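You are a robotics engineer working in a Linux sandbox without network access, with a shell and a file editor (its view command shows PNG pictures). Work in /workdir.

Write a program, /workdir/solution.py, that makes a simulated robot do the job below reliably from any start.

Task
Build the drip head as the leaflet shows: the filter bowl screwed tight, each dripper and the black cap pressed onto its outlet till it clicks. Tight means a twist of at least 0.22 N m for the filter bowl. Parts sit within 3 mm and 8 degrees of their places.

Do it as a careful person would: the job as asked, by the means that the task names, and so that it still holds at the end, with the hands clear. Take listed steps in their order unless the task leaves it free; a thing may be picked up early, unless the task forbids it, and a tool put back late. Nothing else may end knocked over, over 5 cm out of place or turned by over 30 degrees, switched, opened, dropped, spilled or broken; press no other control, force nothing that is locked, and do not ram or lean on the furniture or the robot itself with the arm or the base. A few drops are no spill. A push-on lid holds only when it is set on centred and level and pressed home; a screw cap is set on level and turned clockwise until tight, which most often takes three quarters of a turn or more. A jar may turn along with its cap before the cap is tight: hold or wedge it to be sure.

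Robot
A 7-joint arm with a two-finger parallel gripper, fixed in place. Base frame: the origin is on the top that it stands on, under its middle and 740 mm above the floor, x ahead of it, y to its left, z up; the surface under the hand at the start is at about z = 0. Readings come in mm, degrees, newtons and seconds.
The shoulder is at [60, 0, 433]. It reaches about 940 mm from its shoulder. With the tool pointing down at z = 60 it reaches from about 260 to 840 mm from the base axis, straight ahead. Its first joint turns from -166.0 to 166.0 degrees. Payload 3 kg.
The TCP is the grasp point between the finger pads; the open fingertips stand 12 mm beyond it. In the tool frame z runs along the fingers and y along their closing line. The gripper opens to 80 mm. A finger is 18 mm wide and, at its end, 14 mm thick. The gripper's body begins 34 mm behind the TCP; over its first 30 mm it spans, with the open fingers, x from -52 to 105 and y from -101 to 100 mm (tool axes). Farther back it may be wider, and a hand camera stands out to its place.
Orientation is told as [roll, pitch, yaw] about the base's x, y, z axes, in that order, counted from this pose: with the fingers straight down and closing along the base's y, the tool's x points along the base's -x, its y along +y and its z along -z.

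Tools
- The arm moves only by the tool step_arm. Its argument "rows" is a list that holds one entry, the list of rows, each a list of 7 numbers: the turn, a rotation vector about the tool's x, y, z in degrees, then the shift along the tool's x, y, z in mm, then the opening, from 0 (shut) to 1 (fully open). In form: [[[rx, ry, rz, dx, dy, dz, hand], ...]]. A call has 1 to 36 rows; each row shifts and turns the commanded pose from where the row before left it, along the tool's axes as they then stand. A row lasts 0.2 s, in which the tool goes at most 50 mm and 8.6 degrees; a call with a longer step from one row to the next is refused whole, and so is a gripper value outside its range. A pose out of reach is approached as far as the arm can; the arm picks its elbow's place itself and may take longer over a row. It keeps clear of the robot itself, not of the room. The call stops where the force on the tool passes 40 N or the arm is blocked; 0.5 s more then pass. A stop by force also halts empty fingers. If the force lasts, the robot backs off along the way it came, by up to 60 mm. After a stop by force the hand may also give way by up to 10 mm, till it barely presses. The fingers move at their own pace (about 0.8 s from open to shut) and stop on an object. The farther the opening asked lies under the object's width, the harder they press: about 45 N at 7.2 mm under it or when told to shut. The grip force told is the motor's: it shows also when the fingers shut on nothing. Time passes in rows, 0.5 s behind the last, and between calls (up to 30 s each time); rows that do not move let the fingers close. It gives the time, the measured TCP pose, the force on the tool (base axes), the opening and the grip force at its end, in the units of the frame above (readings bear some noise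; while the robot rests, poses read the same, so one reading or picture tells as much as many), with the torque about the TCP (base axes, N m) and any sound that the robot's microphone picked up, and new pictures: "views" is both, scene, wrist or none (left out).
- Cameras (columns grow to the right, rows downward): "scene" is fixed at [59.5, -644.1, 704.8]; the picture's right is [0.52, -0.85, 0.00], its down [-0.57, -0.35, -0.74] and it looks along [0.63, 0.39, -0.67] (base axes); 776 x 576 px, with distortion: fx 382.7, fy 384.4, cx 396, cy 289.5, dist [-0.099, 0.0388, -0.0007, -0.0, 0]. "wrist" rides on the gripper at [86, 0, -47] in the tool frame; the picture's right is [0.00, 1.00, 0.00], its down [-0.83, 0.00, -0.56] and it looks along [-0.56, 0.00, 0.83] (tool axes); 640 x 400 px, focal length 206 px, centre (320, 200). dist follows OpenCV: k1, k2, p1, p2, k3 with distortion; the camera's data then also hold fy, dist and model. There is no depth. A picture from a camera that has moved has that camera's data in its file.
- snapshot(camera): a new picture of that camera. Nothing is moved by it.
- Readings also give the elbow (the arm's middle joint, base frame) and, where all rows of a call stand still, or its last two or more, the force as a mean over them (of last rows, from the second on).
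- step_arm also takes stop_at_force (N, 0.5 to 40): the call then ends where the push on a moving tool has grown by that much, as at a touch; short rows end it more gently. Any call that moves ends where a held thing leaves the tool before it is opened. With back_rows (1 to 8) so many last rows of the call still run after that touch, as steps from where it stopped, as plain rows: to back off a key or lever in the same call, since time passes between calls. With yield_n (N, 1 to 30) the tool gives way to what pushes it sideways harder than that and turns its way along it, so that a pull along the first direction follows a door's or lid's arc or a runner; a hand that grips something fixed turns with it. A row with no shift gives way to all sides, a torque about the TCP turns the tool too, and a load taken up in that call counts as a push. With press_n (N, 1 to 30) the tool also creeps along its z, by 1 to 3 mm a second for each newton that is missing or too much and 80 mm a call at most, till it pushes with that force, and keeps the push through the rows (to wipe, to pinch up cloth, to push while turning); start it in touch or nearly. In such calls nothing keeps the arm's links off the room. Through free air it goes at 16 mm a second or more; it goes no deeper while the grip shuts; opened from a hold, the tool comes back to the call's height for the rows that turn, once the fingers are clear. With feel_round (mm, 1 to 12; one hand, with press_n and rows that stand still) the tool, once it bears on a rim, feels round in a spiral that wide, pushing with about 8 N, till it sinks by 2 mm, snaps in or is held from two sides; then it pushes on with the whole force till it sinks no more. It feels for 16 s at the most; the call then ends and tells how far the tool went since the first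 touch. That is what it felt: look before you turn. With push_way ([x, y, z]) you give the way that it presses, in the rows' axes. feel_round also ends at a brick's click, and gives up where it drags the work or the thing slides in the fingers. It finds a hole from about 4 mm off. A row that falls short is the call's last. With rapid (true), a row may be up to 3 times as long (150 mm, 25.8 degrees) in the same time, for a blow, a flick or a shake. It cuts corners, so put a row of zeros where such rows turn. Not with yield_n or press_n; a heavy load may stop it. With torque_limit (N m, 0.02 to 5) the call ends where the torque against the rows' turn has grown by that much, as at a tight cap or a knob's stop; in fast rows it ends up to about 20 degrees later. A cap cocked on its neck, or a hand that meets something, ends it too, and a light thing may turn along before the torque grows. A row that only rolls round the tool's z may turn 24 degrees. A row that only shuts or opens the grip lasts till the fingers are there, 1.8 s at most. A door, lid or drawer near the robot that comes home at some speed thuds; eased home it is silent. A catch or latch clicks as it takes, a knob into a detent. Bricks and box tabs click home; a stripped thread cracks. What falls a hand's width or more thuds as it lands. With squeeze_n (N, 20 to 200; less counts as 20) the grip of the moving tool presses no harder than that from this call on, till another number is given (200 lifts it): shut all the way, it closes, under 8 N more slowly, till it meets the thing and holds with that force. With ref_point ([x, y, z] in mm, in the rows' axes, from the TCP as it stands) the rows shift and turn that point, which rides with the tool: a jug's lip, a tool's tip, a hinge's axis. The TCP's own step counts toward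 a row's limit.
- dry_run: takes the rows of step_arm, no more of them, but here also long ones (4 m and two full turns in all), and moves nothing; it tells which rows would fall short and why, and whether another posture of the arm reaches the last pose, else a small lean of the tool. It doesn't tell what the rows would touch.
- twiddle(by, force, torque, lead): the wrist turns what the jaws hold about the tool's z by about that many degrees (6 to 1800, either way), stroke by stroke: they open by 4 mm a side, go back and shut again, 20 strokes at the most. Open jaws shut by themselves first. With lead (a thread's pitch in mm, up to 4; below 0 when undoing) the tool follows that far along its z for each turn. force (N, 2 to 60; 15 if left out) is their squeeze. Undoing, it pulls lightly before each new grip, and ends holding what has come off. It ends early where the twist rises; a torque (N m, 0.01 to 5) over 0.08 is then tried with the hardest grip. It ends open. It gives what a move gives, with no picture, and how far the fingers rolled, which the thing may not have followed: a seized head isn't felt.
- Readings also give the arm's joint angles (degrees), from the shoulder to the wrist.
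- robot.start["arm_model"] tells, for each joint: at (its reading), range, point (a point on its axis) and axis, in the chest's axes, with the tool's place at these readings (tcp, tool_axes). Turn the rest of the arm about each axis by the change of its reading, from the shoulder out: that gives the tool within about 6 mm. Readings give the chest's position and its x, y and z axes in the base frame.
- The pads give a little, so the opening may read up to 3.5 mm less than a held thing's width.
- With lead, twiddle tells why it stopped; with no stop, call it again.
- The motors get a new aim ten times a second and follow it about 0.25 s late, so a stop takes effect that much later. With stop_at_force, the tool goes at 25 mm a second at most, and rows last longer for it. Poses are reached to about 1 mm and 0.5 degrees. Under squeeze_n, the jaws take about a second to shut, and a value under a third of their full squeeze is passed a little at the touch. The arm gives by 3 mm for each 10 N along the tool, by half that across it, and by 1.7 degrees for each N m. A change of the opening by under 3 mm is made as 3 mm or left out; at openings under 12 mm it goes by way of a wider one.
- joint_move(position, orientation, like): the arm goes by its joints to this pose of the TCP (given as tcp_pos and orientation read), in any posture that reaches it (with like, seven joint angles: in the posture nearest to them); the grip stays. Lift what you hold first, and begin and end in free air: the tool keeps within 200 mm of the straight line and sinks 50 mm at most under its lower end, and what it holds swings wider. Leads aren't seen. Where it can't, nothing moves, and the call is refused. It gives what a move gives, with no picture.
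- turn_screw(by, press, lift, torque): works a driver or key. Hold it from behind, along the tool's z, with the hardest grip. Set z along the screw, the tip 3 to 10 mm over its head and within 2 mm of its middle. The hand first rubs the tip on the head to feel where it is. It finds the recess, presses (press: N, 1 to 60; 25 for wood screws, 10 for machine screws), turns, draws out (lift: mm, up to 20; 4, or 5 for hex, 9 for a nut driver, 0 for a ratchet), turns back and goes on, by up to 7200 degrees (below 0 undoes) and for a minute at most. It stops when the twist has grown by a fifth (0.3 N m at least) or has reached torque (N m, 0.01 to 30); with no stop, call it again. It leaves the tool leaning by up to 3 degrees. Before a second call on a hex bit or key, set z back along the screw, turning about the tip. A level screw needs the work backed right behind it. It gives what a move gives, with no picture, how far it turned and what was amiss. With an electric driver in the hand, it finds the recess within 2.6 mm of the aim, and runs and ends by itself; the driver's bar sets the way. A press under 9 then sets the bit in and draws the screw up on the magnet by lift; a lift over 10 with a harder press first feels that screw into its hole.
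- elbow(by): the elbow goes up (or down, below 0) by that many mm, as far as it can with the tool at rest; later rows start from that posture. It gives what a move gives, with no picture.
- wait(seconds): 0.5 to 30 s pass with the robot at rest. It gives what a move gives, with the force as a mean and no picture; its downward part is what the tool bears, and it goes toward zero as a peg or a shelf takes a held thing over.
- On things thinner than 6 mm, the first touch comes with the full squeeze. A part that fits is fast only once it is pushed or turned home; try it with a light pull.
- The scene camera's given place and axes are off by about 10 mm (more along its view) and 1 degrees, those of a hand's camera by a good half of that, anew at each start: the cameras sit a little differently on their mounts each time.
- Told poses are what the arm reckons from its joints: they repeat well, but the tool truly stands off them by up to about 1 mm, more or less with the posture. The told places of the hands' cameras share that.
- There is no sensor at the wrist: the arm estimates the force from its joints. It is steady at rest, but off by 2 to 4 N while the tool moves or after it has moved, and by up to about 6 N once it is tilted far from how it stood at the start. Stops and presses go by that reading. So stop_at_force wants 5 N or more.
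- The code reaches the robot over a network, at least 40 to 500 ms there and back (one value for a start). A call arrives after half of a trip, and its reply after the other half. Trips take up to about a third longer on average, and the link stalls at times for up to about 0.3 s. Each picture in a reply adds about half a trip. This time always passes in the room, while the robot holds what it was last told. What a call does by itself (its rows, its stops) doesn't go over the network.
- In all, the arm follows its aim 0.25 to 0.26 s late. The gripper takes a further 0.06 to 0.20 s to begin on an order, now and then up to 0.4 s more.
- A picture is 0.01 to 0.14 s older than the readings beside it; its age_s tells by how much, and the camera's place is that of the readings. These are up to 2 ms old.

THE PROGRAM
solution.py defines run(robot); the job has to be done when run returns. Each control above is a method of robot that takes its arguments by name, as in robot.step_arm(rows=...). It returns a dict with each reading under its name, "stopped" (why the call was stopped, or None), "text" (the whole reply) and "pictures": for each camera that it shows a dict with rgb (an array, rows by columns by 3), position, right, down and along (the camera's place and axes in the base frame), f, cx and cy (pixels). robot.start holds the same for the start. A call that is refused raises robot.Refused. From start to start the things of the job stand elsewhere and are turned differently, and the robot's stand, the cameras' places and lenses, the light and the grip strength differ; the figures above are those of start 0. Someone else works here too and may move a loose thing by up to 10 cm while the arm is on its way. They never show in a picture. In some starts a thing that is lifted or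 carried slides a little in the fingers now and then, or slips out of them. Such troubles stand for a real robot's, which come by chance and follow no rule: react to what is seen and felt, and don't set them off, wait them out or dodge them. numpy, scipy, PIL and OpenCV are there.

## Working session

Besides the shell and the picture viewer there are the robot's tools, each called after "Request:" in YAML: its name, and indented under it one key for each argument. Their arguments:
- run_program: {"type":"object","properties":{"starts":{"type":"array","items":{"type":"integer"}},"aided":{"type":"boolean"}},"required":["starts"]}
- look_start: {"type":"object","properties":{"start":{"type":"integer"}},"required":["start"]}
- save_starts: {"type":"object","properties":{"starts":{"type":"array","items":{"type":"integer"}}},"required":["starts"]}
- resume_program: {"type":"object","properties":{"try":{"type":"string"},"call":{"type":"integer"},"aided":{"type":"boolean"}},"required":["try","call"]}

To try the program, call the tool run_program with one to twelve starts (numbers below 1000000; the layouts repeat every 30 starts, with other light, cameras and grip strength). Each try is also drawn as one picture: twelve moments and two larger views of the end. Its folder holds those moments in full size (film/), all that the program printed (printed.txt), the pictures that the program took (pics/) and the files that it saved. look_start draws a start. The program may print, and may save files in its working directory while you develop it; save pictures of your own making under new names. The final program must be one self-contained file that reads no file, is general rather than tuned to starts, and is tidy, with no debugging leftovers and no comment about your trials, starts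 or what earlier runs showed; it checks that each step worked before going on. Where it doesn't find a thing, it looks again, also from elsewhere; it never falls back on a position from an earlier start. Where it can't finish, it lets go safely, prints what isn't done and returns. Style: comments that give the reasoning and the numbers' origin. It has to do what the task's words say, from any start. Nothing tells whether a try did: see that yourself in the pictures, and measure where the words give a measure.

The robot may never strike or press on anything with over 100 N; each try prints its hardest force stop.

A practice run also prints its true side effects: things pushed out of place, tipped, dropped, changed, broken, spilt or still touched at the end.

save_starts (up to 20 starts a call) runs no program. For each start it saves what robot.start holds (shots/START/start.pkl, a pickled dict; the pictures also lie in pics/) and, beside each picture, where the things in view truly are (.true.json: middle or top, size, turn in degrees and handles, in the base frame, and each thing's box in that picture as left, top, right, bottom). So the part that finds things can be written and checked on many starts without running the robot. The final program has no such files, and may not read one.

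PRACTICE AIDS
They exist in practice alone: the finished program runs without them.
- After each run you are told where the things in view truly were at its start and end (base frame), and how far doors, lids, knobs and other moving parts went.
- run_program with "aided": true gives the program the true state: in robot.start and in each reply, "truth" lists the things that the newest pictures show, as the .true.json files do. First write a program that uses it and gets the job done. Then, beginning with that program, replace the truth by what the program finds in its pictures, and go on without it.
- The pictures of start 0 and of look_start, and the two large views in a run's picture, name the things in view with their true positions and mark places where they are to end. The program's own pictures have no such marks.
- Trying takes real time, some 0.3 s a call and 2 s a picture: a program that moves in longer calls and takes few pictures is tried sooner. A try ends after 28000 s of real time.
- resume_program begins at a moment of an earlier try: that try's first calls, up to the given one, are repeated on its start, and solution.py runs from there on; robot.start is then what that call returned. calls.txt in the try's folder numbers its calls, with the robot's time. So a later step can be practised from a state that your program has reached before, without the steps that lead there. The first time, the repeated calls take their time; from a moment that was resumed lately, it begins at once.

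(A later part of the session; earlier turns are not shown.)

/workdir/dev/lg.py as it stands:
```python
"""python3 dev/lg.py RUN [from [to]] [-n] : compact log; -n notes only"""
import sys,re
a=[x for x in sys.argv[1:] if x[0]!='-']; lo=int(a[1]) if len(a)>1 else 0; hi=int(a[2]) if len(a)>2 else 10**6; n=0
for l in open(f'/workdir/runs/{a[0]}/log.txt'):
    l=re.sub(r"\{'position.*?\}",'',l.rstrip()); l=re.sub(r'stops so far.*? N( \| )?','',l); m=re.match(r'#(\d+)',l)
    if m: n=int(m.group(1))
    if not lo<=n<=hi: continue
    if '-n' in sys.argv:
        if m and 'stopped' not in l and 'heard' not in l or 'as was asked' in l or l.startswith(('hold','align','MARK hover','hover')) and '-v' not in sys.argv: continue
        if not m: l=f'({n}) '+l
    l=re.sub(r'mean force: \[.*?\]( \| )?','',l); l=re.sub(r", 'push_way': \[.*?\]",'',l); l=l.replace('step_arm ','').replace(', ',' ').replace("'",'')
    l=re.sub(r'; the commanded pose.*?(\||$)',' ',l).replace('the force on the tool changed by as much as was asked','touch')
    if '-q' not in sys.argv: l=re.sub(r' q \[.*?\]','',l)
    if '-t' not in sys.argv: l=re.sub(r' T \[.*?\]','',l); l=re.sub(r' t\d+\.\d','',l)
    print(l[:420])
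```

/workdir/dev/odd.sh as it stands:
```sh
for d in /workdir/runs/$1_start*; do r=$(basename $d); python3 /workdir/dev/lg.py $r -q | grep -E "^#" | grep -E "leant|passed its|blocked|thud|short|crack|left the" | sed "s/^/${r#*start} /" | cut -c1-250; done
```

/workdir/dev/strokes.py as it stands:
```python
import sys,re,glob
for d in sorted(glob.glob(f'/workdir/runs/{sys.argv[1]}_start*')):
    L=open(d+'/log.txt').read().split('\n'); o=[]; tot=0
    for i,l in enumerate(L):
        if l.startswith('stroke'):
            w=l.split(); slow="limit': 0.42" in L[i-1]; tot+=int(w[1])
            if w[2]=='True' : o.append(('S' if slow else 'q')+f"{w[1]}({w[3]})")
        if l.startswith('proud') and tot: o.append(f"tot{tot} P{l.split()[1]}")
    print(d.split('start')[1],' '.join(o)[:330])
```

Request:
run_program:
  starts: [118,119,120,121,122,123,124,125,126,127,128,129]

```text
start 118: the program ran to its end; ended at 909 s after 554 calls; force stops 0; side effects: none; picture: runs/058_start118/film.png
truly, at the start (base frame, mm): filter screen middle [608.0, -242.0, 31.0], turned 168.0 degrees; rubber gasket middle [730.0, -203.0, 12.0], turned 85.0 degrees; filter bowl middle [674.0, 113.0, 27.0], turned 124.0 degrees; blue dripper middle [664.0, 4.0, 10.0], turned -102.0 degrees; red dripper middle [628.0, -66.0, 10.0], turned 120.0 degrees; blanking cap middle [613.0, -135.0, 10.0], turned -51.0 degrees; yellow dripper middle [796.0, 295.0, 10.0], turned 122.0 degrees; red dripper middle [798.0, -66.0, 10.0], turned 154.0 degrees; green dripper middle [764.0, 91.0, 10.0], turned 59.0 degrees; leaflet middle [391.0, 30.0, 133.0], turned 96.0 degrees
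truly, at the end (base frame, mm): rubber gasket middle [553.0, -42.0, 38.0], turned 86.0 degrees; filter bowl middle [552.0, -43.0, 75.0], turned 108.0 degrees; blue dripper middle [558.0, 32.0, 51.0], turned -74.0 degrees; red dripper middle [562.0, 70.0, 51.0], turned 93.0 degrees; blanking cap middle [565.0, 107.0, 46.0], turned -55.0 degrees; yellow dripper middle [568.0, 145.0, 51.0], turned 165.0 degrees; red dripper middle [571.0, 183.0, 51.0], turned 86.0 degrees; green dripper middle [574.0, 221.0, 51.0], turned 42.0 degrees; long axle sleeve middle [706.0, 361.0, 19.0], turned 85.0 degrees; leaflet middle [391.0, 30.0, 133.0], turned 96.0 degrees; short collar middle [711.0, 425.0, 6.0], turned 85.0 degrees; nylon sheave middle [782.0, 369.0, 8.0], turned 85.0 degrees; nylon sheave middle [789.0, 459.0, 8.0], turned 85.0 degrees; leaflet middle [402.0, 607.0, 133.0], turned 85.0 degrees
T: the bowl part has moved
DONE
calls 554 clock 909.1 cpu 44

start 119: the program ran to its end; ended at 887 s after 563 calls; force stops 0; side effects: none; picture: runs/058_start119/film.png
truly, at the start (base frame, mm): filter screen middle [533.0, 445.0, 31.0], turned 60.0 degrees; rubber gasket middle [602.0, 482.0, 12.0], turned 135.0 degrees; filter bowl middle [410.0, 711.0, 27.0], turned -128.0 degrees; blue dripper middle [258.0, 717.0, 10.0], turned -30.0 degrees; red dripper middle [490.0, 652.0, 10.0], turned 115.0 degrees; blanking cap middle [402.0, 491.0, 10.0], turned -57.0 degrees; yellow dripper middle [469.0, 476.0, 10.0], turned -150.0 degrees; red dripper middle [349.0, 603.0, 10.0], turned -7.0 degrees; green dripper middle [369.0, 550.0, 10.0], turned 134.0 degrees; leaflet middle [216.0, 354.0, 133.0], turned 135.0 degrees
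truly, at the end (base frame, mm): rubber gasket middle [364.0, 450.0, 38.0], turned 135.0 degrees; filter bowl middle [365.0, 450.0, 75.0], turned -5.0 degrees; blue dripper middle [312.0, 504.0, 51.0], turned 111.0 degrees; red dripper middle [204.0, 611.0, 51.0], turned -15.0 degrees; blanking cap middle [258.0, 557.0, 46.0], turned -12.0 degrees; yellow dripper middle [231.0, 584.0, 51.0], turned -100.0 degrees; red dripper middle [285.0, 530.0, 51.0], turned -71.0 degrees; green dripper middle [177.0, 638.0, 51.0], turned 105.0 degrees; long axle sleeve middle [156.0, 829.0, 19.0], turned 135.0 degrees; leaflet middle [216.0, 354.0, 133.0], turned 135.0 degrees; short collar middle [110.0, 875.0, 6.0], turned 135.0 degrees; nylon sheave middle [199.0, 893.0, 8.0], turned 135.0 degrees; short collar middle [72.0, 914.0, 6.0], turned 135.0 degrees; nylon sheave middle [135.0, 956.0, 8.0], turned 135.0 degrees; leaflet middle [-228.0, 756.0, 133.0], turned 135.0 degrees; cap nut middle [72.0, 1027.0, 11.0], turned 135.0 degrees
DONE
calls 563 clock 886.9 cpu 46

start 120: the program ran to its end; ended at 783 s after 527 calls; force stops 1, the hardest at 40 N; side effects: none; picture: runs/058_start120/film.png
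truly, at the start (base frame, mm): filter screen middle [728.0, 29.0, 31.0], turned -7.0 degrees; rubber gasket middle [788.0, -71.0, 12.0], turned 91.0 degrees; filter bowl middle [752.0, 288.0, 27.0], turned 120.0 degrees; blue dripper middle [720.0, 134.0, 10.0], turned 67.0 degrees; red dripper middle [679.0, 197.0, 10.0], turned -121.0 degrees; blanking cap middle [799.0, 381.0, 10.0], turned 111.0 degrees; yellow dripper middle [711.0, 443.0, 10.0], turned 57.0 degrees; red dripper middle [771.0, 77.0, 10.0], turned 82.0 degrees; green dripper middle [824.0, -137.0, 10.0], turned -51.0 degrees; leaflet middle [384.0, 80.0, 133.0], turned 75.0 degrees
truly, at the end (base frame, mm): blanking cap middle [591.0, 220.0, 46.0], turned -52.0 degrees; yellow dripper middle [590.0, 258.0, 51.0], turned -6.0 degrees; red dripper middle [589.0, 296.0, 51.0], turned -53.0 degrees; green dripper middle [588.0, 334.0, 51.0], turned -60.0 degrees; long axle sleeve middle [705.0, 487.0, 19.0], turned 91.0 degrees; short collar middle [703.0, 552.0, 6.0], turned 91.0 degrees; nylon sheave middle [779.0, 504.0, 8.0], turned 91.0 degrees; leaflet middle [384.0, 80.0, 133.0], turned 75.0 degrees; short collar middle [702.0, 607.0, 6.0], turned 91.0 degrees; nylon sheave middle [777.0, 593.0, 8.0], turned 91.0 degrees; leaflet middle [375.0, 699.0, 133.0], turned 91.0 degrees; cap nut middle [780.0, 689.0, 11.0], turned 91.0 degrees; cap nut middle [719.0, 717.0, 11.0], turned 91.0 degrees
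DONE
calls 527 clock 782.9 cpu 41

start 121: the program ran to its end; ended at 823 s after 545 calls; force stops 0; side effects: none; picture: runs/058_start121/film.png
truly, at the start (base frame, mm): filter screen middle [671.0, -36.0, 31.0], turned -95.0 degrees; rubber gasket middle [731.0, -1.0, 12.0], turned 95.0 degrees; filter bowl middle [548.0, 29.0, 27.0], turned 175.0 degrees; blue dripper middle [696.0, 348.0, 10.0], turned 151.0 degrees; red dripper middle [742.0, 109.0, 10.0], turned 161.0 degrees; blanking cap middle [641.0, 233.0, 10.0], turned -173.0 degrees; yellow dripper middle [732.0, 435.0, 10.0], turned -132.0 degrees; red dripper middle [646.0, 432.0, 10.0], turned -134.0 degrees; green dripper middle [625.0, 164.0, 10.0], turned 106.0 degrees
truly, at the end (base frame, mm): rubber gasket middle [529.0, 125.0, 38.0], turned 85.0 degrees; filter bowl middle [528.0, 125.0, 75.0], turned -164.0 degrees; blue dripper middle [521.0, 200.0, 51.0], turned -24.0 degrees; red dripper middle [518.0, 238.0, 51.0], turned 117.0 degrees; blanking cap middle [514.0, 275.0, 46.0], turned 177.0 degrees; yellow dripper middle [510.0, 313.0, 51.0], turned -91.0 degrees; red dripper middle [507.0, 351.0, 51.0], turned 51.0 degrees; green dripper middle [503.0, 389.0, 51.0], turned 70.0 degrees; leaflet middle [354.0, 214.0, 133.0], turned 102.0 degrees; long axle sleeve middle [608.0, 550.0, 19.0], turned 95.0 degrees; short collar middle [602.0, 614.0, 6.0], turned 95.0 degrees; nylon sheave middle [681.0, 572.0, 8.0], turned 95.0 degrees; short collar middle [597.0, 669.0, 6.0], turned 95.0 degrees; nylon sheave middle [673.0, 661.0, 8.0], turned 95.0 degrees; leaflet middle [265.0, 738.0, 133.0], turned 95.0 degrees; cap nut middle [669.0, 756.0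, 11.0], turned 95.0 degrees
T: something is in the way of the red part
DONE
calls 545 clock 822.8 cpu 46

start 122: the program ran to its end; ended at 1002 s after 569 calls; force stops 0; side effects: none; picture: runs/058_start122/film.png
truly, at the start (base frame, mm): filter screen middle [686.0, 80.0, 31.0], turned 118.0 degrees; rubber gasket middle [836.0, -84.0, 12.0], turned 94.0 degrees; filter bowl middle [685.0, -44.0, 27.0], turned -1.0 degrees; blue dripper middle [709.0, 319.0, 10.0], turned 10.0 degrees; red dripper middle [775.0, 147.0, 10.0], turned 131.0 degrees; blanking cap middle [836.0, 69.0, 10.0], turned 98.0 degrees; yellow dripper middle [827.0, 133.0, 10.0], turned 119.0 degrees; red dripper middle [765.0, 278.0, 10.0], turned 16.0 degrees; green dripper middle [826.0, -12.0, 10.0], turned -73.0 degrees; leaflet middle [426.0, 86.0, 133.0], turned 74.0 degrees; ignition lead boot middle [218.0, 109.0, 7.0], turned 94.0 degrees
truly, at the end (base frame, mm): rubber gasket middle [637.0, 48.0, 38.0], turned 97.0 degrees; filter bowl middle [636.0, 48.0, 75.0], turned -85.0 degrees; blue dripper middle [631.0, 122.0, 51.0], turned -65.0 degrees; red dripper middle [629.0, 160.0, 51.0], turned -147.0 degrees; blanking cap middle [626.0, 198.0, 46.0], turned 132.0 degrees; yellow dripper middle [624.0, 236.0, 51.0], turned -68.0 degrees; red dripper middle [621.0, 274.0, 51.0], turned -53.0 degrees; green dripper middle [618.0, 312.0, 51.0], turned -111.0 degrees; long axle sleeve middle [728.0, 470.0, 19.0], turned 94.0 degrees; short collar middle [723.0, 535.0, 6.0], turned 94.0 degrees; nylon sheave middle [801.0, 490.0, 8.0], turned 94.0 degrees; leaflet middle [426.0, 86.0, 133.0], turned 74.0 degrees; short collar middle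 [719.0, 590.0, 6.0], turned 94.0 degrees; nylon sheave middle [795.0, 580.0, 8.0], turned 94.0 degrees; leaflet middle [390.0, 667.0, 133.0], turned 94.0 degrees; cap nut middle [794.0, 675.0, 11.0], turned 94.0 degrees
DONE
calls 569 clock 1001.5 cpu 44

start 123: the program ran to its end; ended at 767 s after 522 calls; force stops 0; side effects: none; picture: runs/058_start123/film.png
truly, at the start (base frame, mm): filter screen middle [680.0, 97.0, 31.0], turned -60.0 degrees; rubber gasket middle [747.0, -171.0, 12.0], turned 87.0 degrees; filter bowl middle [568.0, -175.0, 27.0], turned -4.0 degrees; blue dripper middle [677.0, -85.0, 10.0], turned -103.0 degrees; red dripper middle [626.0, 61.0, 10.0], turned 24.0 degrees; blanking cap middle [600.0, 338.0, 10.0], turned -17.0 degrees; yellow dripper middle [806.0, -91.0, 10.0], turned 84.0 degrees; red dripper middle [591.0, -92.0, 10.0], turned -26.0 degrees; green dripper middle [771.0, -244.0, 10.0], turned 42.0 degrees; leaflet middle [381.0, 146.0, 133.0], turned 79.0 degrees; ignition lead boot middle [157.0, 96.0, 7.0], turned 87.0 degrees; ignition lead boot middle [160.0, 155.0, 7.0], turned 87.0 degrees
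truly, at the end (base frame, mm): rubber gasket middle [566.0, -16.0, 38.0], turned 83.0 degrees; filter bowl middle [565.0, -16.0, 75.0], turned -63.0 degrees; blue dripper middle [569.0, 59.0, 51.0], turned -47.0 degrees; red dripper middle [571.0, 96.0, 51.0], turned 69.0 degrees; blanking cap middle [573.0, 134.0, 46.0], turned -24.0 degrees; yellow dripper middle [575.0, 172.0, 51.0], turned 77.0 degrees; red dripper middle [577.0, 210.0, 51.0], turned -89.0 degrees; green dripper middle [579.0, 248.0, 51.0], turned 18.0 degrees; leaflet middle [381.0, 146.0, 133.0], turned 79.0 degrees; long axle sleeve middle [707.0, 392.0, 19.0], turned 87.0 degrees; short collar middle [710.0, 457.0, 6.0], turned 87.0 degrees; nylon sheave middle [783.0, 403.0, 8.0], turned 87.0 degrees; nylon sheave middle [787.0, 493.0, 8.0], turned 87.0 degrees; leaflet middle [395.0, 629.0, 133.0], turned 87.0 degrees
DONE
calls 522 clock 767.0 cpu 38

start 124: the program ran to its end; ended at 786 s after 516 calls; force stops 0; side effects: none; picture: runs/058_start124/film.png
truly, at the start (base frame, mm): filter screen middle [739.0, 163.0, 31.0], turned 13.0 degrees; rubber gasket middle [693.0, -109.0, 12.0], turned 87.0 degrees; filter bowl middle [688.0, -13.0, 27.0], turned 47.0 degrees; blue dripper middle [699.0, 212.0, 10.0], turned -41.0 degrees; red dripper middle [692.0, -166.0, 10.0], turned -51.0 degrees; blanking cap middle [528.0, 376.0, 10.0], turned -138.0 degrees; yellow dripper middle [568.0, 31.0, 10.0], turned -23.0 degrees; red dripper middle [585.0, 90.0, 10.0], turned 158.0 degrees; green dripper middle [529.0, -97.0, 10.0], turned -176.0 degrees; leaflet middle [341.0, 53.0, 133.0], turned 92.0 degrees
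truly, at the end (base frame, mm): rubber gasket middle [512.0, 46.0, 38.0], turned 84.0 degrees; filter bowl middle [511.0, 45.0, 75.0], turned -78.0 degrees; blue dripper middle [515.0, 120.0, 51.0], turned -43.0 degrees; red dripper middle [523.0, 272.0, 51.0], turned -113.0 degrees; blanking cap middle [519.0, 196.0, 46.0], turned -141.0 degrees; yellow dripper middle [521.0, 234.0, 51.0], turned -45.0 degrees; red dripper middle [517.0, 158.0, 51.0], turned 55.0 degrees; green dripper middle [525.0, 310.0, 51.0], turned -138.0 degrees; long axle sleeve middle [652.0, 454.0, 19.0], turned 87.0 degrees; short collar middle [656.0, 518.0, 6.0], turned 87.0 degrees; nylon sheave middle [728.0, 465.0, 8.0], turned 87.0 degrees; leaflet middle [341.0, 53.0, 133.0], turned 92.0 degrees; short collar middle [659.0, 573.0, 6.0], turned 87.0 degrees; nylon sheave middle [733.0, 554.0, 8.0], turned 87.0 degrees; leaflet middle [341.0, 690.0, 133.0], turned 87.0 degrees; cap nut middle [743.0, 649.0, 11.0], turned 87.0 degrees
DONE
calls 516 clock 786.4 cpu 37

start 125: the program ran to its end; ended at 887 s after 591 calls; force stops 0; side effects: none; picture: runs/058_start125/film.png
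truly, at the start (base frame, mm): filter screen middle [496.0, 364.0, 31.0], turned -54.0 degrees; rubber gasket middle [599.0, 558.0, 12.0], turned 141.0 degrees; filter bowl middle [468.0, 630.0, 27.0], turned -33.0 degrees; blue dripper middle [553.0, 514.0, 10.0], turned -36.0 degrees; red dripper middle [279.0, 703.0, 10.0], turned 80.0 degrees; blanking cap middle [240.0, 749.0, 10.0], turned -154.0 degrees; yellow dripper middle [375.0, 402.0, 10.0], turned -82.0 degrees; red dripper middle [384.0, 731.0, 10.0], turned -112.0 degrees; green dripper middle [357.0, 633.0, 10.0], turned -141.0 degrees; leaflet middle [190.0, 372.0, 133.0], turned 136.0 degrees
truly, at the end (base frame, mm): rubber gasket middle [363.0, 512.0, 38.0], turned 145.0 degrees; filter bowl middle [363.0, 512.0, 75.0], turned -72.0 degrees; blue dripper middle [306.0, 560.0, 51.0], turned -49.0 degrees; red dripper middle [191.0, 659.0, 51.0], turned -52.0 degrees; blanking cap middle [248.0, 610.0, 46.0], turned -105.0 degrees; yellow dripper middle [219.0, 634.0, 51.0], turned 15.0 degrees; red dripper middle [277.0, 585.0, 51.0], turned -84.0 degrees; green dripper middle [162.0, 684.0, 51.0], turned -64.0 degrees; long axle sleeve middle [126.0, 872.0, 19.0], turned 139.0 degrees; nylon sheave middle [163.0, 939.0, 8.0], turned 139.0 degrees; leaflet middle [190.0, 372.0, 133.0], turned 136.0 degrees
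DONE
calls 591 clock 887.2 cpu 42

start 126: the program ran to its end; ended at 882 s after 598 calls; force stops 0; side effects: none; picture: runs/058_start126/film.png
truly, at the start (base frame, mm): filter screen middle [851.0, -104.0, 31.0], turned -59.0 degrees; rubber gasket middle [823.0, -40.0, 12.0], turned 93.0 degrees; filter bowl middle [703.0, 132.0, 27.0], turned -137.0 degrees; blue dripper middle [721.0, 250.0, 10.0], turned 121.0 degrees; red dripper middle [663.0, 378.0, 10.0], turned -44.0 degrees; blanking cap middle [743.0, 319.0, 10.0], turned 77.0 degrees; yellow dripper middle [715.0, 368.0, 10.0], turned 109.0 degrees; red dripper middle [784.0, 64.0, 10.0], turned -64.0 degrees; green dripper middle [806.0, 266.0, 10.0], turned -56.0 degrees; leaflet middle [426.0, 225.0, 133.0], turned 93.0 degrees
truly, at the end (base frame, mm): rubber gasket middle [625.0, 95.0, 38.0], turned 96.0 degrees; filter bowl middle [625.0, 94.0, 75.0], turned -79.0 degrees; blue dripper middle [621.0, 169.0, 51.0], turned -136.0 degrees; red dripper middle [612.0, 321.0, 51.0], turned -107.0 degrees; blanking cap middle [616.0, 245.0, 46.0], turned 83.0 degrees; yellow dripper middle [614.0, 283.0, 51.0], turned -68.0 degrees; red dripper middle [619.0, 207.0, 51.0], turned -97.0 degrees; green dripper middle [610.0, 359.0, 51.0], turned -108.0 degrees; leaflet middle [426.0, 225.0, 133.0], turned 93.0 degrees; long axle sleeve middle [721.0, 515.0, 19.0], turned 93.0 degrees; short collar middle [717.0, 580.0, 6.0], turned 93.0 degrees; nylon sheave middle [795.0, 535.0, 8.0], turned 93.0 degrees; nylon sheave middle [790.0, 625.0, 8.0], turned 93.0 degrees
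DONE
calls 598 clock 882.4 cpu 44

start 127: the program ran to its end; ended at 739 s after 500 calls; force stops 0; side effects: none; picture: runs/058_start127/film.png
truly, at the start (base frame, mm): filter screen middle [588.0, -126.0, 31.0], turned 114.0 degrees; rubber gasket middle [741.0, -202.0, 12.0], turned 83.0 degrees; filter bowl middle [763.0, -27.0, 27.0], turned 145.0 degrees; blue dripper middle [746.0, 234.0, 10.0], turned -161.0 degrees; red dripper middle [591.0, -195.0, 10.0], turned 73.0 degrees; blanking cap middle [697.0, 252.0, 10.0], turned -59.0 degrees; yellow dripper middle [728.0, 299.0, 10.0], turned 97.0 degrees; red dripper middle [706.0, 91.0, 10.0], turned 29.0 degrees; green dripper middle [745.0, 146.0, 10.0], turned 55.0 degrees; leaflet middle [379.0, 120.0, 133.0], turned 84.0 degrees; leaflet middle [443.0, 619.0, 133.0], turned 83.0 degrees; ignition lead boot middle [177.0, 163.0, 7.0], turned 83.0 degrees; ignition lead boot middle [228.0, 590.0, 7.0], turned 83.0 degrees
truly, at the end (base frame, mm): rubber gasket middle [570.0, -35.0, 38.0], turned 77.0 degrees; filter bowl middle [569.0, -35.0, 75.0], turned -87.0 degrees; blue dripper middle [578.0, 39.0, 51.0], turned 63.0 degrees; red dripper middle [596.0, 190.0, 51.0], turned -132.0 degrees; blanking cap middle [587.0, 114.0, 46.0], turned -65.0 degrees; yellow dripper middle [592.0, 152.0, 51.0], turned -29.0 degrees; red dripper middle [583.0, 77.0, 51.0], turned 44.0 degrees; green dripper middle [601.0, 228.0, 51.0], turned -48.0 degrees; long axle sleeve middle [738.0, 362.0, 19.0], turned 83.0 degrees; leaflet middle [379.0, 120.0, 133.0], turned 84.0 degrees; short collar middle [746.0, 427.0, 6.0], turned 83.0 degrees; nylon sheave middle [814.0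, 368.0, 8.0], turned 83.0 degrees; short collar middle [752.0, 481.0, 6.0], turned 83.0 degrees; nylon sheave middle [825.0, 458.0, 8.0], turned 83.0 degrees; leaflet middle [443.0, 619.0, 133.0], turned 83.0 degrees; cap nut middle [841.0, 551.0, 11.0], turned 83.0 degrees
DONE
calls 500 clock 738.6 cpu 41

start 128: the program ran to its end; ended at 891 s after 507 calls; force stops 0; side effects: none; picture: runs/058_start128/film.png
truly, at the start (base frame, mm): filter screen middle [559.0, 22.0, 31.0], turned -169.0 degrees; rubber gasket middle [736.0, -47.0, 12.0], turned 87.0 degrees; filter bowl middle [663.0, 137.0, 27.0], turned 0.0 degrees; blue dripper middle [759.0, 289.0, 10.0], turned 67.0 degrees; red dripper middle [587.0, -56.0, 10.0], turned -83.0 degrees; blanking cap middle [718.0, 198.0, 10.0], turned 10.0 degrees; yellow dripper middle [671.0, 239.0, 10.0], turned -179.0 degrees; red dripper middle [799.0, 72.0, 10.0], turned -177.0 degrees; green dripper middle [760.0, 123.0, 10.0], turned 24.0 degrees; leaflet middle [371.0, 123.0, 133.0], turned 95.0 degrees; ignition lead boot middle [148.0, 276.0, 7.0], turned 87.0 degrees; ignition lead boot middle [145.0, 217.0, 7.0], turned 87.0 degrees
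truly, at the end (base frame, mm): rubber gasket middle [554.0, 107.0, 38.0], turned 84.0 degrees; filter bowl middle [553.0, 107.0, 75.0], turned -27.0 degrees; red dripper middle [564.0, 334.0, 51.0], turned -113.0 degrees; blanking cap middle [560.0, 258.0, 46.0], turned 8.0 degrees; yellow dripper middle [562.0, 296.0, 51.0], turned 49.0 degrees; red dripper middle [558.0, 220.0, 51.0], turned 8.0 degrees; green dripper middle [566.0, 372.0, 51.0], turned 76.0 degrees; long axle sleeve middle [693.0, 516.0, 19.0], turned 87.0 degrees; short collar middle [696.0, 581.0, 6.0], turned 87.0 degrees; nylon sheave middle [768.0, 527.0, 8.0], turned 87.0 degrees; leaflet middle [371.0, 123.0, 133.0], turned 95.0 degrees; short collar middle [698.0, 636.0, 6.0], turned 87.0 degrees; nylon sheave middle [773.0, 617.0, 8.0], turned 87.0 degrees; leaflet middle [380.0, 751.0, 133.0], turned 87.0 degrees; cap nut middle [782.0, 712.0, 11.0], turned 87.0 degrees; cap nut middle [724.0, 745.0, 11.0], turned 87.0 degrees
T: the bowl part has moved
DONE
calls 507 clock 890.6 cpu 40

start 129: the program ran to its end; ended at 974 s after 555 calls; force stops 0; side effects: none; picture: runs/058_start129/film.png
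truly, at the start (base frame, mm): filter screen middle [771.0, -82.0, 31.0], turned -50.0 degrees; rubber gasket middle [761.0, -144.0, 12.0], turned 86.0 degrees; filter bowl middle [646.0, -139.0, 27.0], turned -34.0 degrees; blue dripper middle [656.0, 296.0, 10.0], turned -3.0 degrees; red dripper middle [669.0, 199.0, 10.0], turned 138.0 degrees; blanking cap middle [737.0, 289.0, 10.0], turned -146.0 degrees; yellow dripper middle [638.0, 86.0, 10.0], turned 113.0 degrees; red dripper middle [723.0, -58.0, 10.0], turned -141.0 degrees; green dripper middle [707.0, 132.0, 10.0], turned -97.0 degrees; leaflet middle [422.0, 661.0, 133.0], turned 86.0 degrees; leaflet middle [405.0, 80.0, 133.0], turned 80.0 degrees; ignition lead boot middle [180.0, 192.0, 7.0], turned 86.0 degrees; long axle sleeve middle [730.0, 419.0, 19.0], turned 86.0 degrees; short collar middle [734.0, 484.0, 6.0], turned 86.0 degrees; ignition lead boot middle [176.0, 132.0, 7.0], turned 86.0 degrees
truly, at the end (base frame, mm): rubber gasket middle [582.0, 14.0, 38.0], turned 67.0 degrees; filter bowl middle [581.0, 14.0, 75.0], turned -80.0 degrees; blue dripper middle [587.0, 88.0, 51.0], turned -110.0 degrees; red dripper middle [589.0, 126.0, 51.0], turned 37.0 degrees; blanking cap middle [592.0, 164.0, 46.0], turned -139.0 degrees; yellow dripper middle [595.0, 202.0, 51.0], turned -174.0 degrees; red dripper middle [597.0, 240.0, 51.0], turned -160.0 degrees; green dripper middle [600.0, 278.0, 51.0], turned -31.0 degrees; long axle sleeve middle [730.0, 419.0, 19.0], turned 86.0 degrees; leaflet middle [405.0, 80.0, 133.0], turned 80.0 degrees; short collar middle [734.0, 484.0, 6.0], turned 86.0 degrees; nylon sheave middle [806.0, 429.0, 8.0], turned 86.0 degrees; short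 collar middle [738.0, 539.0, 6.0], turned 86.0 degrees; nylon sheave middle [812.0, 519.0, 8.0], turned 86.0 degrees; leaflet middle [422.0, 661.0, 133.0], turned 86.0 degrees; cap nut middle [824.0, 613.0, 11.0], turned 86.0 degrees
DONE
calls 555 clock 974.3 cpu 43
```

```bash
cd /workdir; bash dev/odd.sh 058; python3 dev/strokes.py 058; n=$(grep -B1 "in the way" runs/058_start121/log.txt | head -1 | sed -E 's/#([0-9]+).*/\1/'); python3 dev/lg.py 058_start121 $((n-16)) $((n+14)) | cut -c1-170
```

```text
120 #224 1 {squeeze_n: 20.0} [595.4 69.4 98.2] [0.0 -0.2 107.1] F [-0.6 0.4 1.3] gap 50.7 15.8 q [2 36 4 126 -7 19 -95] stopped in row 1: the force on the tool passed its limit at 40 N (the readings are from after the stop) 
118 q2(-0.54) S-1(0.09) S0(-0.1) tot961 P0.2
119 q56(0.14) q40(0.06) S3(0.19) S1(0.01) tot966 P-0.1
120 q79(-0.36) S0(0.12) S1(0.09) tot1046 P-0.1
121 q119(-0.15) S0(-0.25) S0(-0.29) tot961 P-0.0
122 q21(-0.15) S1(-0.07) S0(-0.24) tot983 P-0.3
123 q119(-0.26) S2(-0.14) S2(-0.14) tot964 P-0.1
124 q119(0.16) S0(0.01) S0(0.04) tot962 P-0.3
125 q2(0.1) S4(-0.08) S0(0.08) tot967 P-0.3
126 q120(0.3) S0(-0.03) S1(0.06) tot963 P-0.3
127 q119(-0.45) S-1(-0.11) S0(-0.18) tot962 P0.1
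128 q120(0.52) S0(0.05) S0(0.06) tot961 P-0.4
129 q119(-0.25) S0(0.09) S0(0.18) tot960 P-0.8
#288 3  [521.6 200.4 68.4] [-0.1 21.8 50.1] F [0.0 0.8 1.5] gap 18.9 26.2 
MARK hover_blue_75 call 288
#289 15 {stop_at_force: 6.0} [521.6 200.4 54.1] [-0.1 21.8 50.2] F [0.4 1.0 1.0] gap 18.9 26.1 stopped in row 15: touch 
touch 37.0
#290 17 {stop_at_force: 25.0} [521.7 200.0 52.6] [-0.1 21.6 50.1] F [-0.1 1.2 2.6] gap 18.9 25.9 heard: snap | stopped in row 13: touch 
outlet foot 35.5 1
#291 1  [521.2 200.9 52.7] [-0.1 21.6 50.1] F [1.6 0.5 1.1] gap 30.1 0.1 
#292 3  [520.9 199.8 92.8] [-0.1 21.6 50.1] F [1.7 2.0 -1.0] gap 30.1 0.1
MARK step4 call 292
#293 joint_move   [773.6 171.3 112.6] [0.0 15.1 59.8] F [0.1 0.9 -0.2] gap 30.1 0.0
#294 snap 48
PLAN red(737.5,109.9,10.0|-20 m0.95 c1.00) [739.4 109.2 14.0 -19.5 0.0] 34.0 [703.6 139.5 14.0 -60.0 0.0] 44 shift
#295 1  [773.6 171.7 112.8] [-0.1 15.1 59.8] F [0.4 1.1 0.0] gap 33.9 0.0 
#296 joint_move   [738.4 109.5 58.4] [0.1 -0.2 -19.6] F [1.4 0.5 1.1] gap 33.9 0.0
#297 snap 49
hover red(737.5,109.9,10.0|-20 m0.95 c1.00) red(737.9,109.5,10.0|-20 m1.00 c0.00) 0.91 1.0
#298 3  [739.4 109.0 45.9] [0.0 -0.2 -19.4] F [0.1 0.9 1.2] gap 33.9 0.1 
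#299 9 {stop_at_force: 10.0} [739.8 108.8 13.4] [0.0 -0.2 -19.4] F [0.9 2.0 1.5] gap 33.9 0.1
#300 1 {squeeze_n: 45.0} [739.9 108.9 13.6] [0.0 -0.2 -19.4] F [1.0 2.0 1.7] gap 18.9 25.6 
#301 4  [740.1 109.1 33.1] [0.0 -0.2 -19.4] F [0.8 1.5 -0.6] gap 18.9 25.9
#302 joint_move   [721.3 124.1 38.1] [0.0 -0.1 -39.4] F [1.1 1.8 0.2] gap 18.9 25.7
#303 joint_move   [703.5 139.2 43.7] [0.1 -0.1 -59.8] F [0.7 1.2 1.5] gap 18.9 26.2
#304 6 {stop_at_force: 10.0} [703.4 139.1 29.5] [0.1 -0.1 -59.8] F [0.0 0.6 2.5] gap 18.6 25.7 stopped in row 6: touch 
TROUBLE something is in the way of the red part
#305 3  [702.8 139.6 69.3] [0.1 -0.1 -59.8] F [-0.5 0.8 0.7] gap 18.6 25.5
#306 joint_move   [681.2 109.0 56.8] [-0.1 -0.1 -59.8] F [0.5 1.8 0.0] gap 18.6 25.8
#307 joint_move   [659.2 79.7 44.3] [-0.1 0.0 -59.8] F [0.7 1.6 0.9] gap 18.6 25.6
#308 6 {stop_at_force: 10.0} [659.1 79.1 28.6] [-0.1 -0.1 -59.8] F [0.0 1.2 1.8] gap 18.6 25.7 stopped in row 6: touch 
#309 22 {stop_at_force: 7.0} [659.5 79.0 28.2] [-0.2 -0.1 -59.8] F [0.5 1.2 1.6] gap 18.6 26.1 stopped in row 4: touch 
#310 1  [659.5 79.0 28.1] [-0.2 -0.1 -59.8] F [0.2 1.2 1.4] gap 29.4 0.1 
#311 3  [658.6 79.1 77.7] [-0.1 -0.1 -59.8] F [0.8 0.2 0.2] gap 29.4 0.0
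#312 1  [658.6 79.1 77.5] [-0.2 0.0 -59.8] F [0.8 0.1 0.4] gap 29.4 0.1 
#313 joint_move   [693.7 18.7 112.6] [0.1 15.2 -59.9] F [1.6 2.1 0.7] gap 29.4 0.1
#314 snap 50
PLAN red(658.7,80.7,10.0|up m0.96 c1.00) [658.7 80.7 16.0 -45.0 0.0] 34.0 [517.8 237.3 52.0 -39.6 0.0] 6 mount
#315 1  [693.7 19.0 112.5] [0.1 15.0 -59.9] F [1.4 2.3 0.5] gap 33.6 0.1 
#316 joint_move   [658.0 80.8 61.3] [0.0 0.0 -44.9] F [1.1 0.5 0.2] gap 33.6 0.1
#317 snap 51
hover red(658.7,80.7,10.0|up m0.96 c1.00) red(659.1,80.2,10.0|up m1.00 c0.00) 0.89 1.0
#318 3  [658.9 81.0 47.8] [0.0 0.1 -45.0] F [-1.2 0.1 1.1] gap 33.6 0.0 
```

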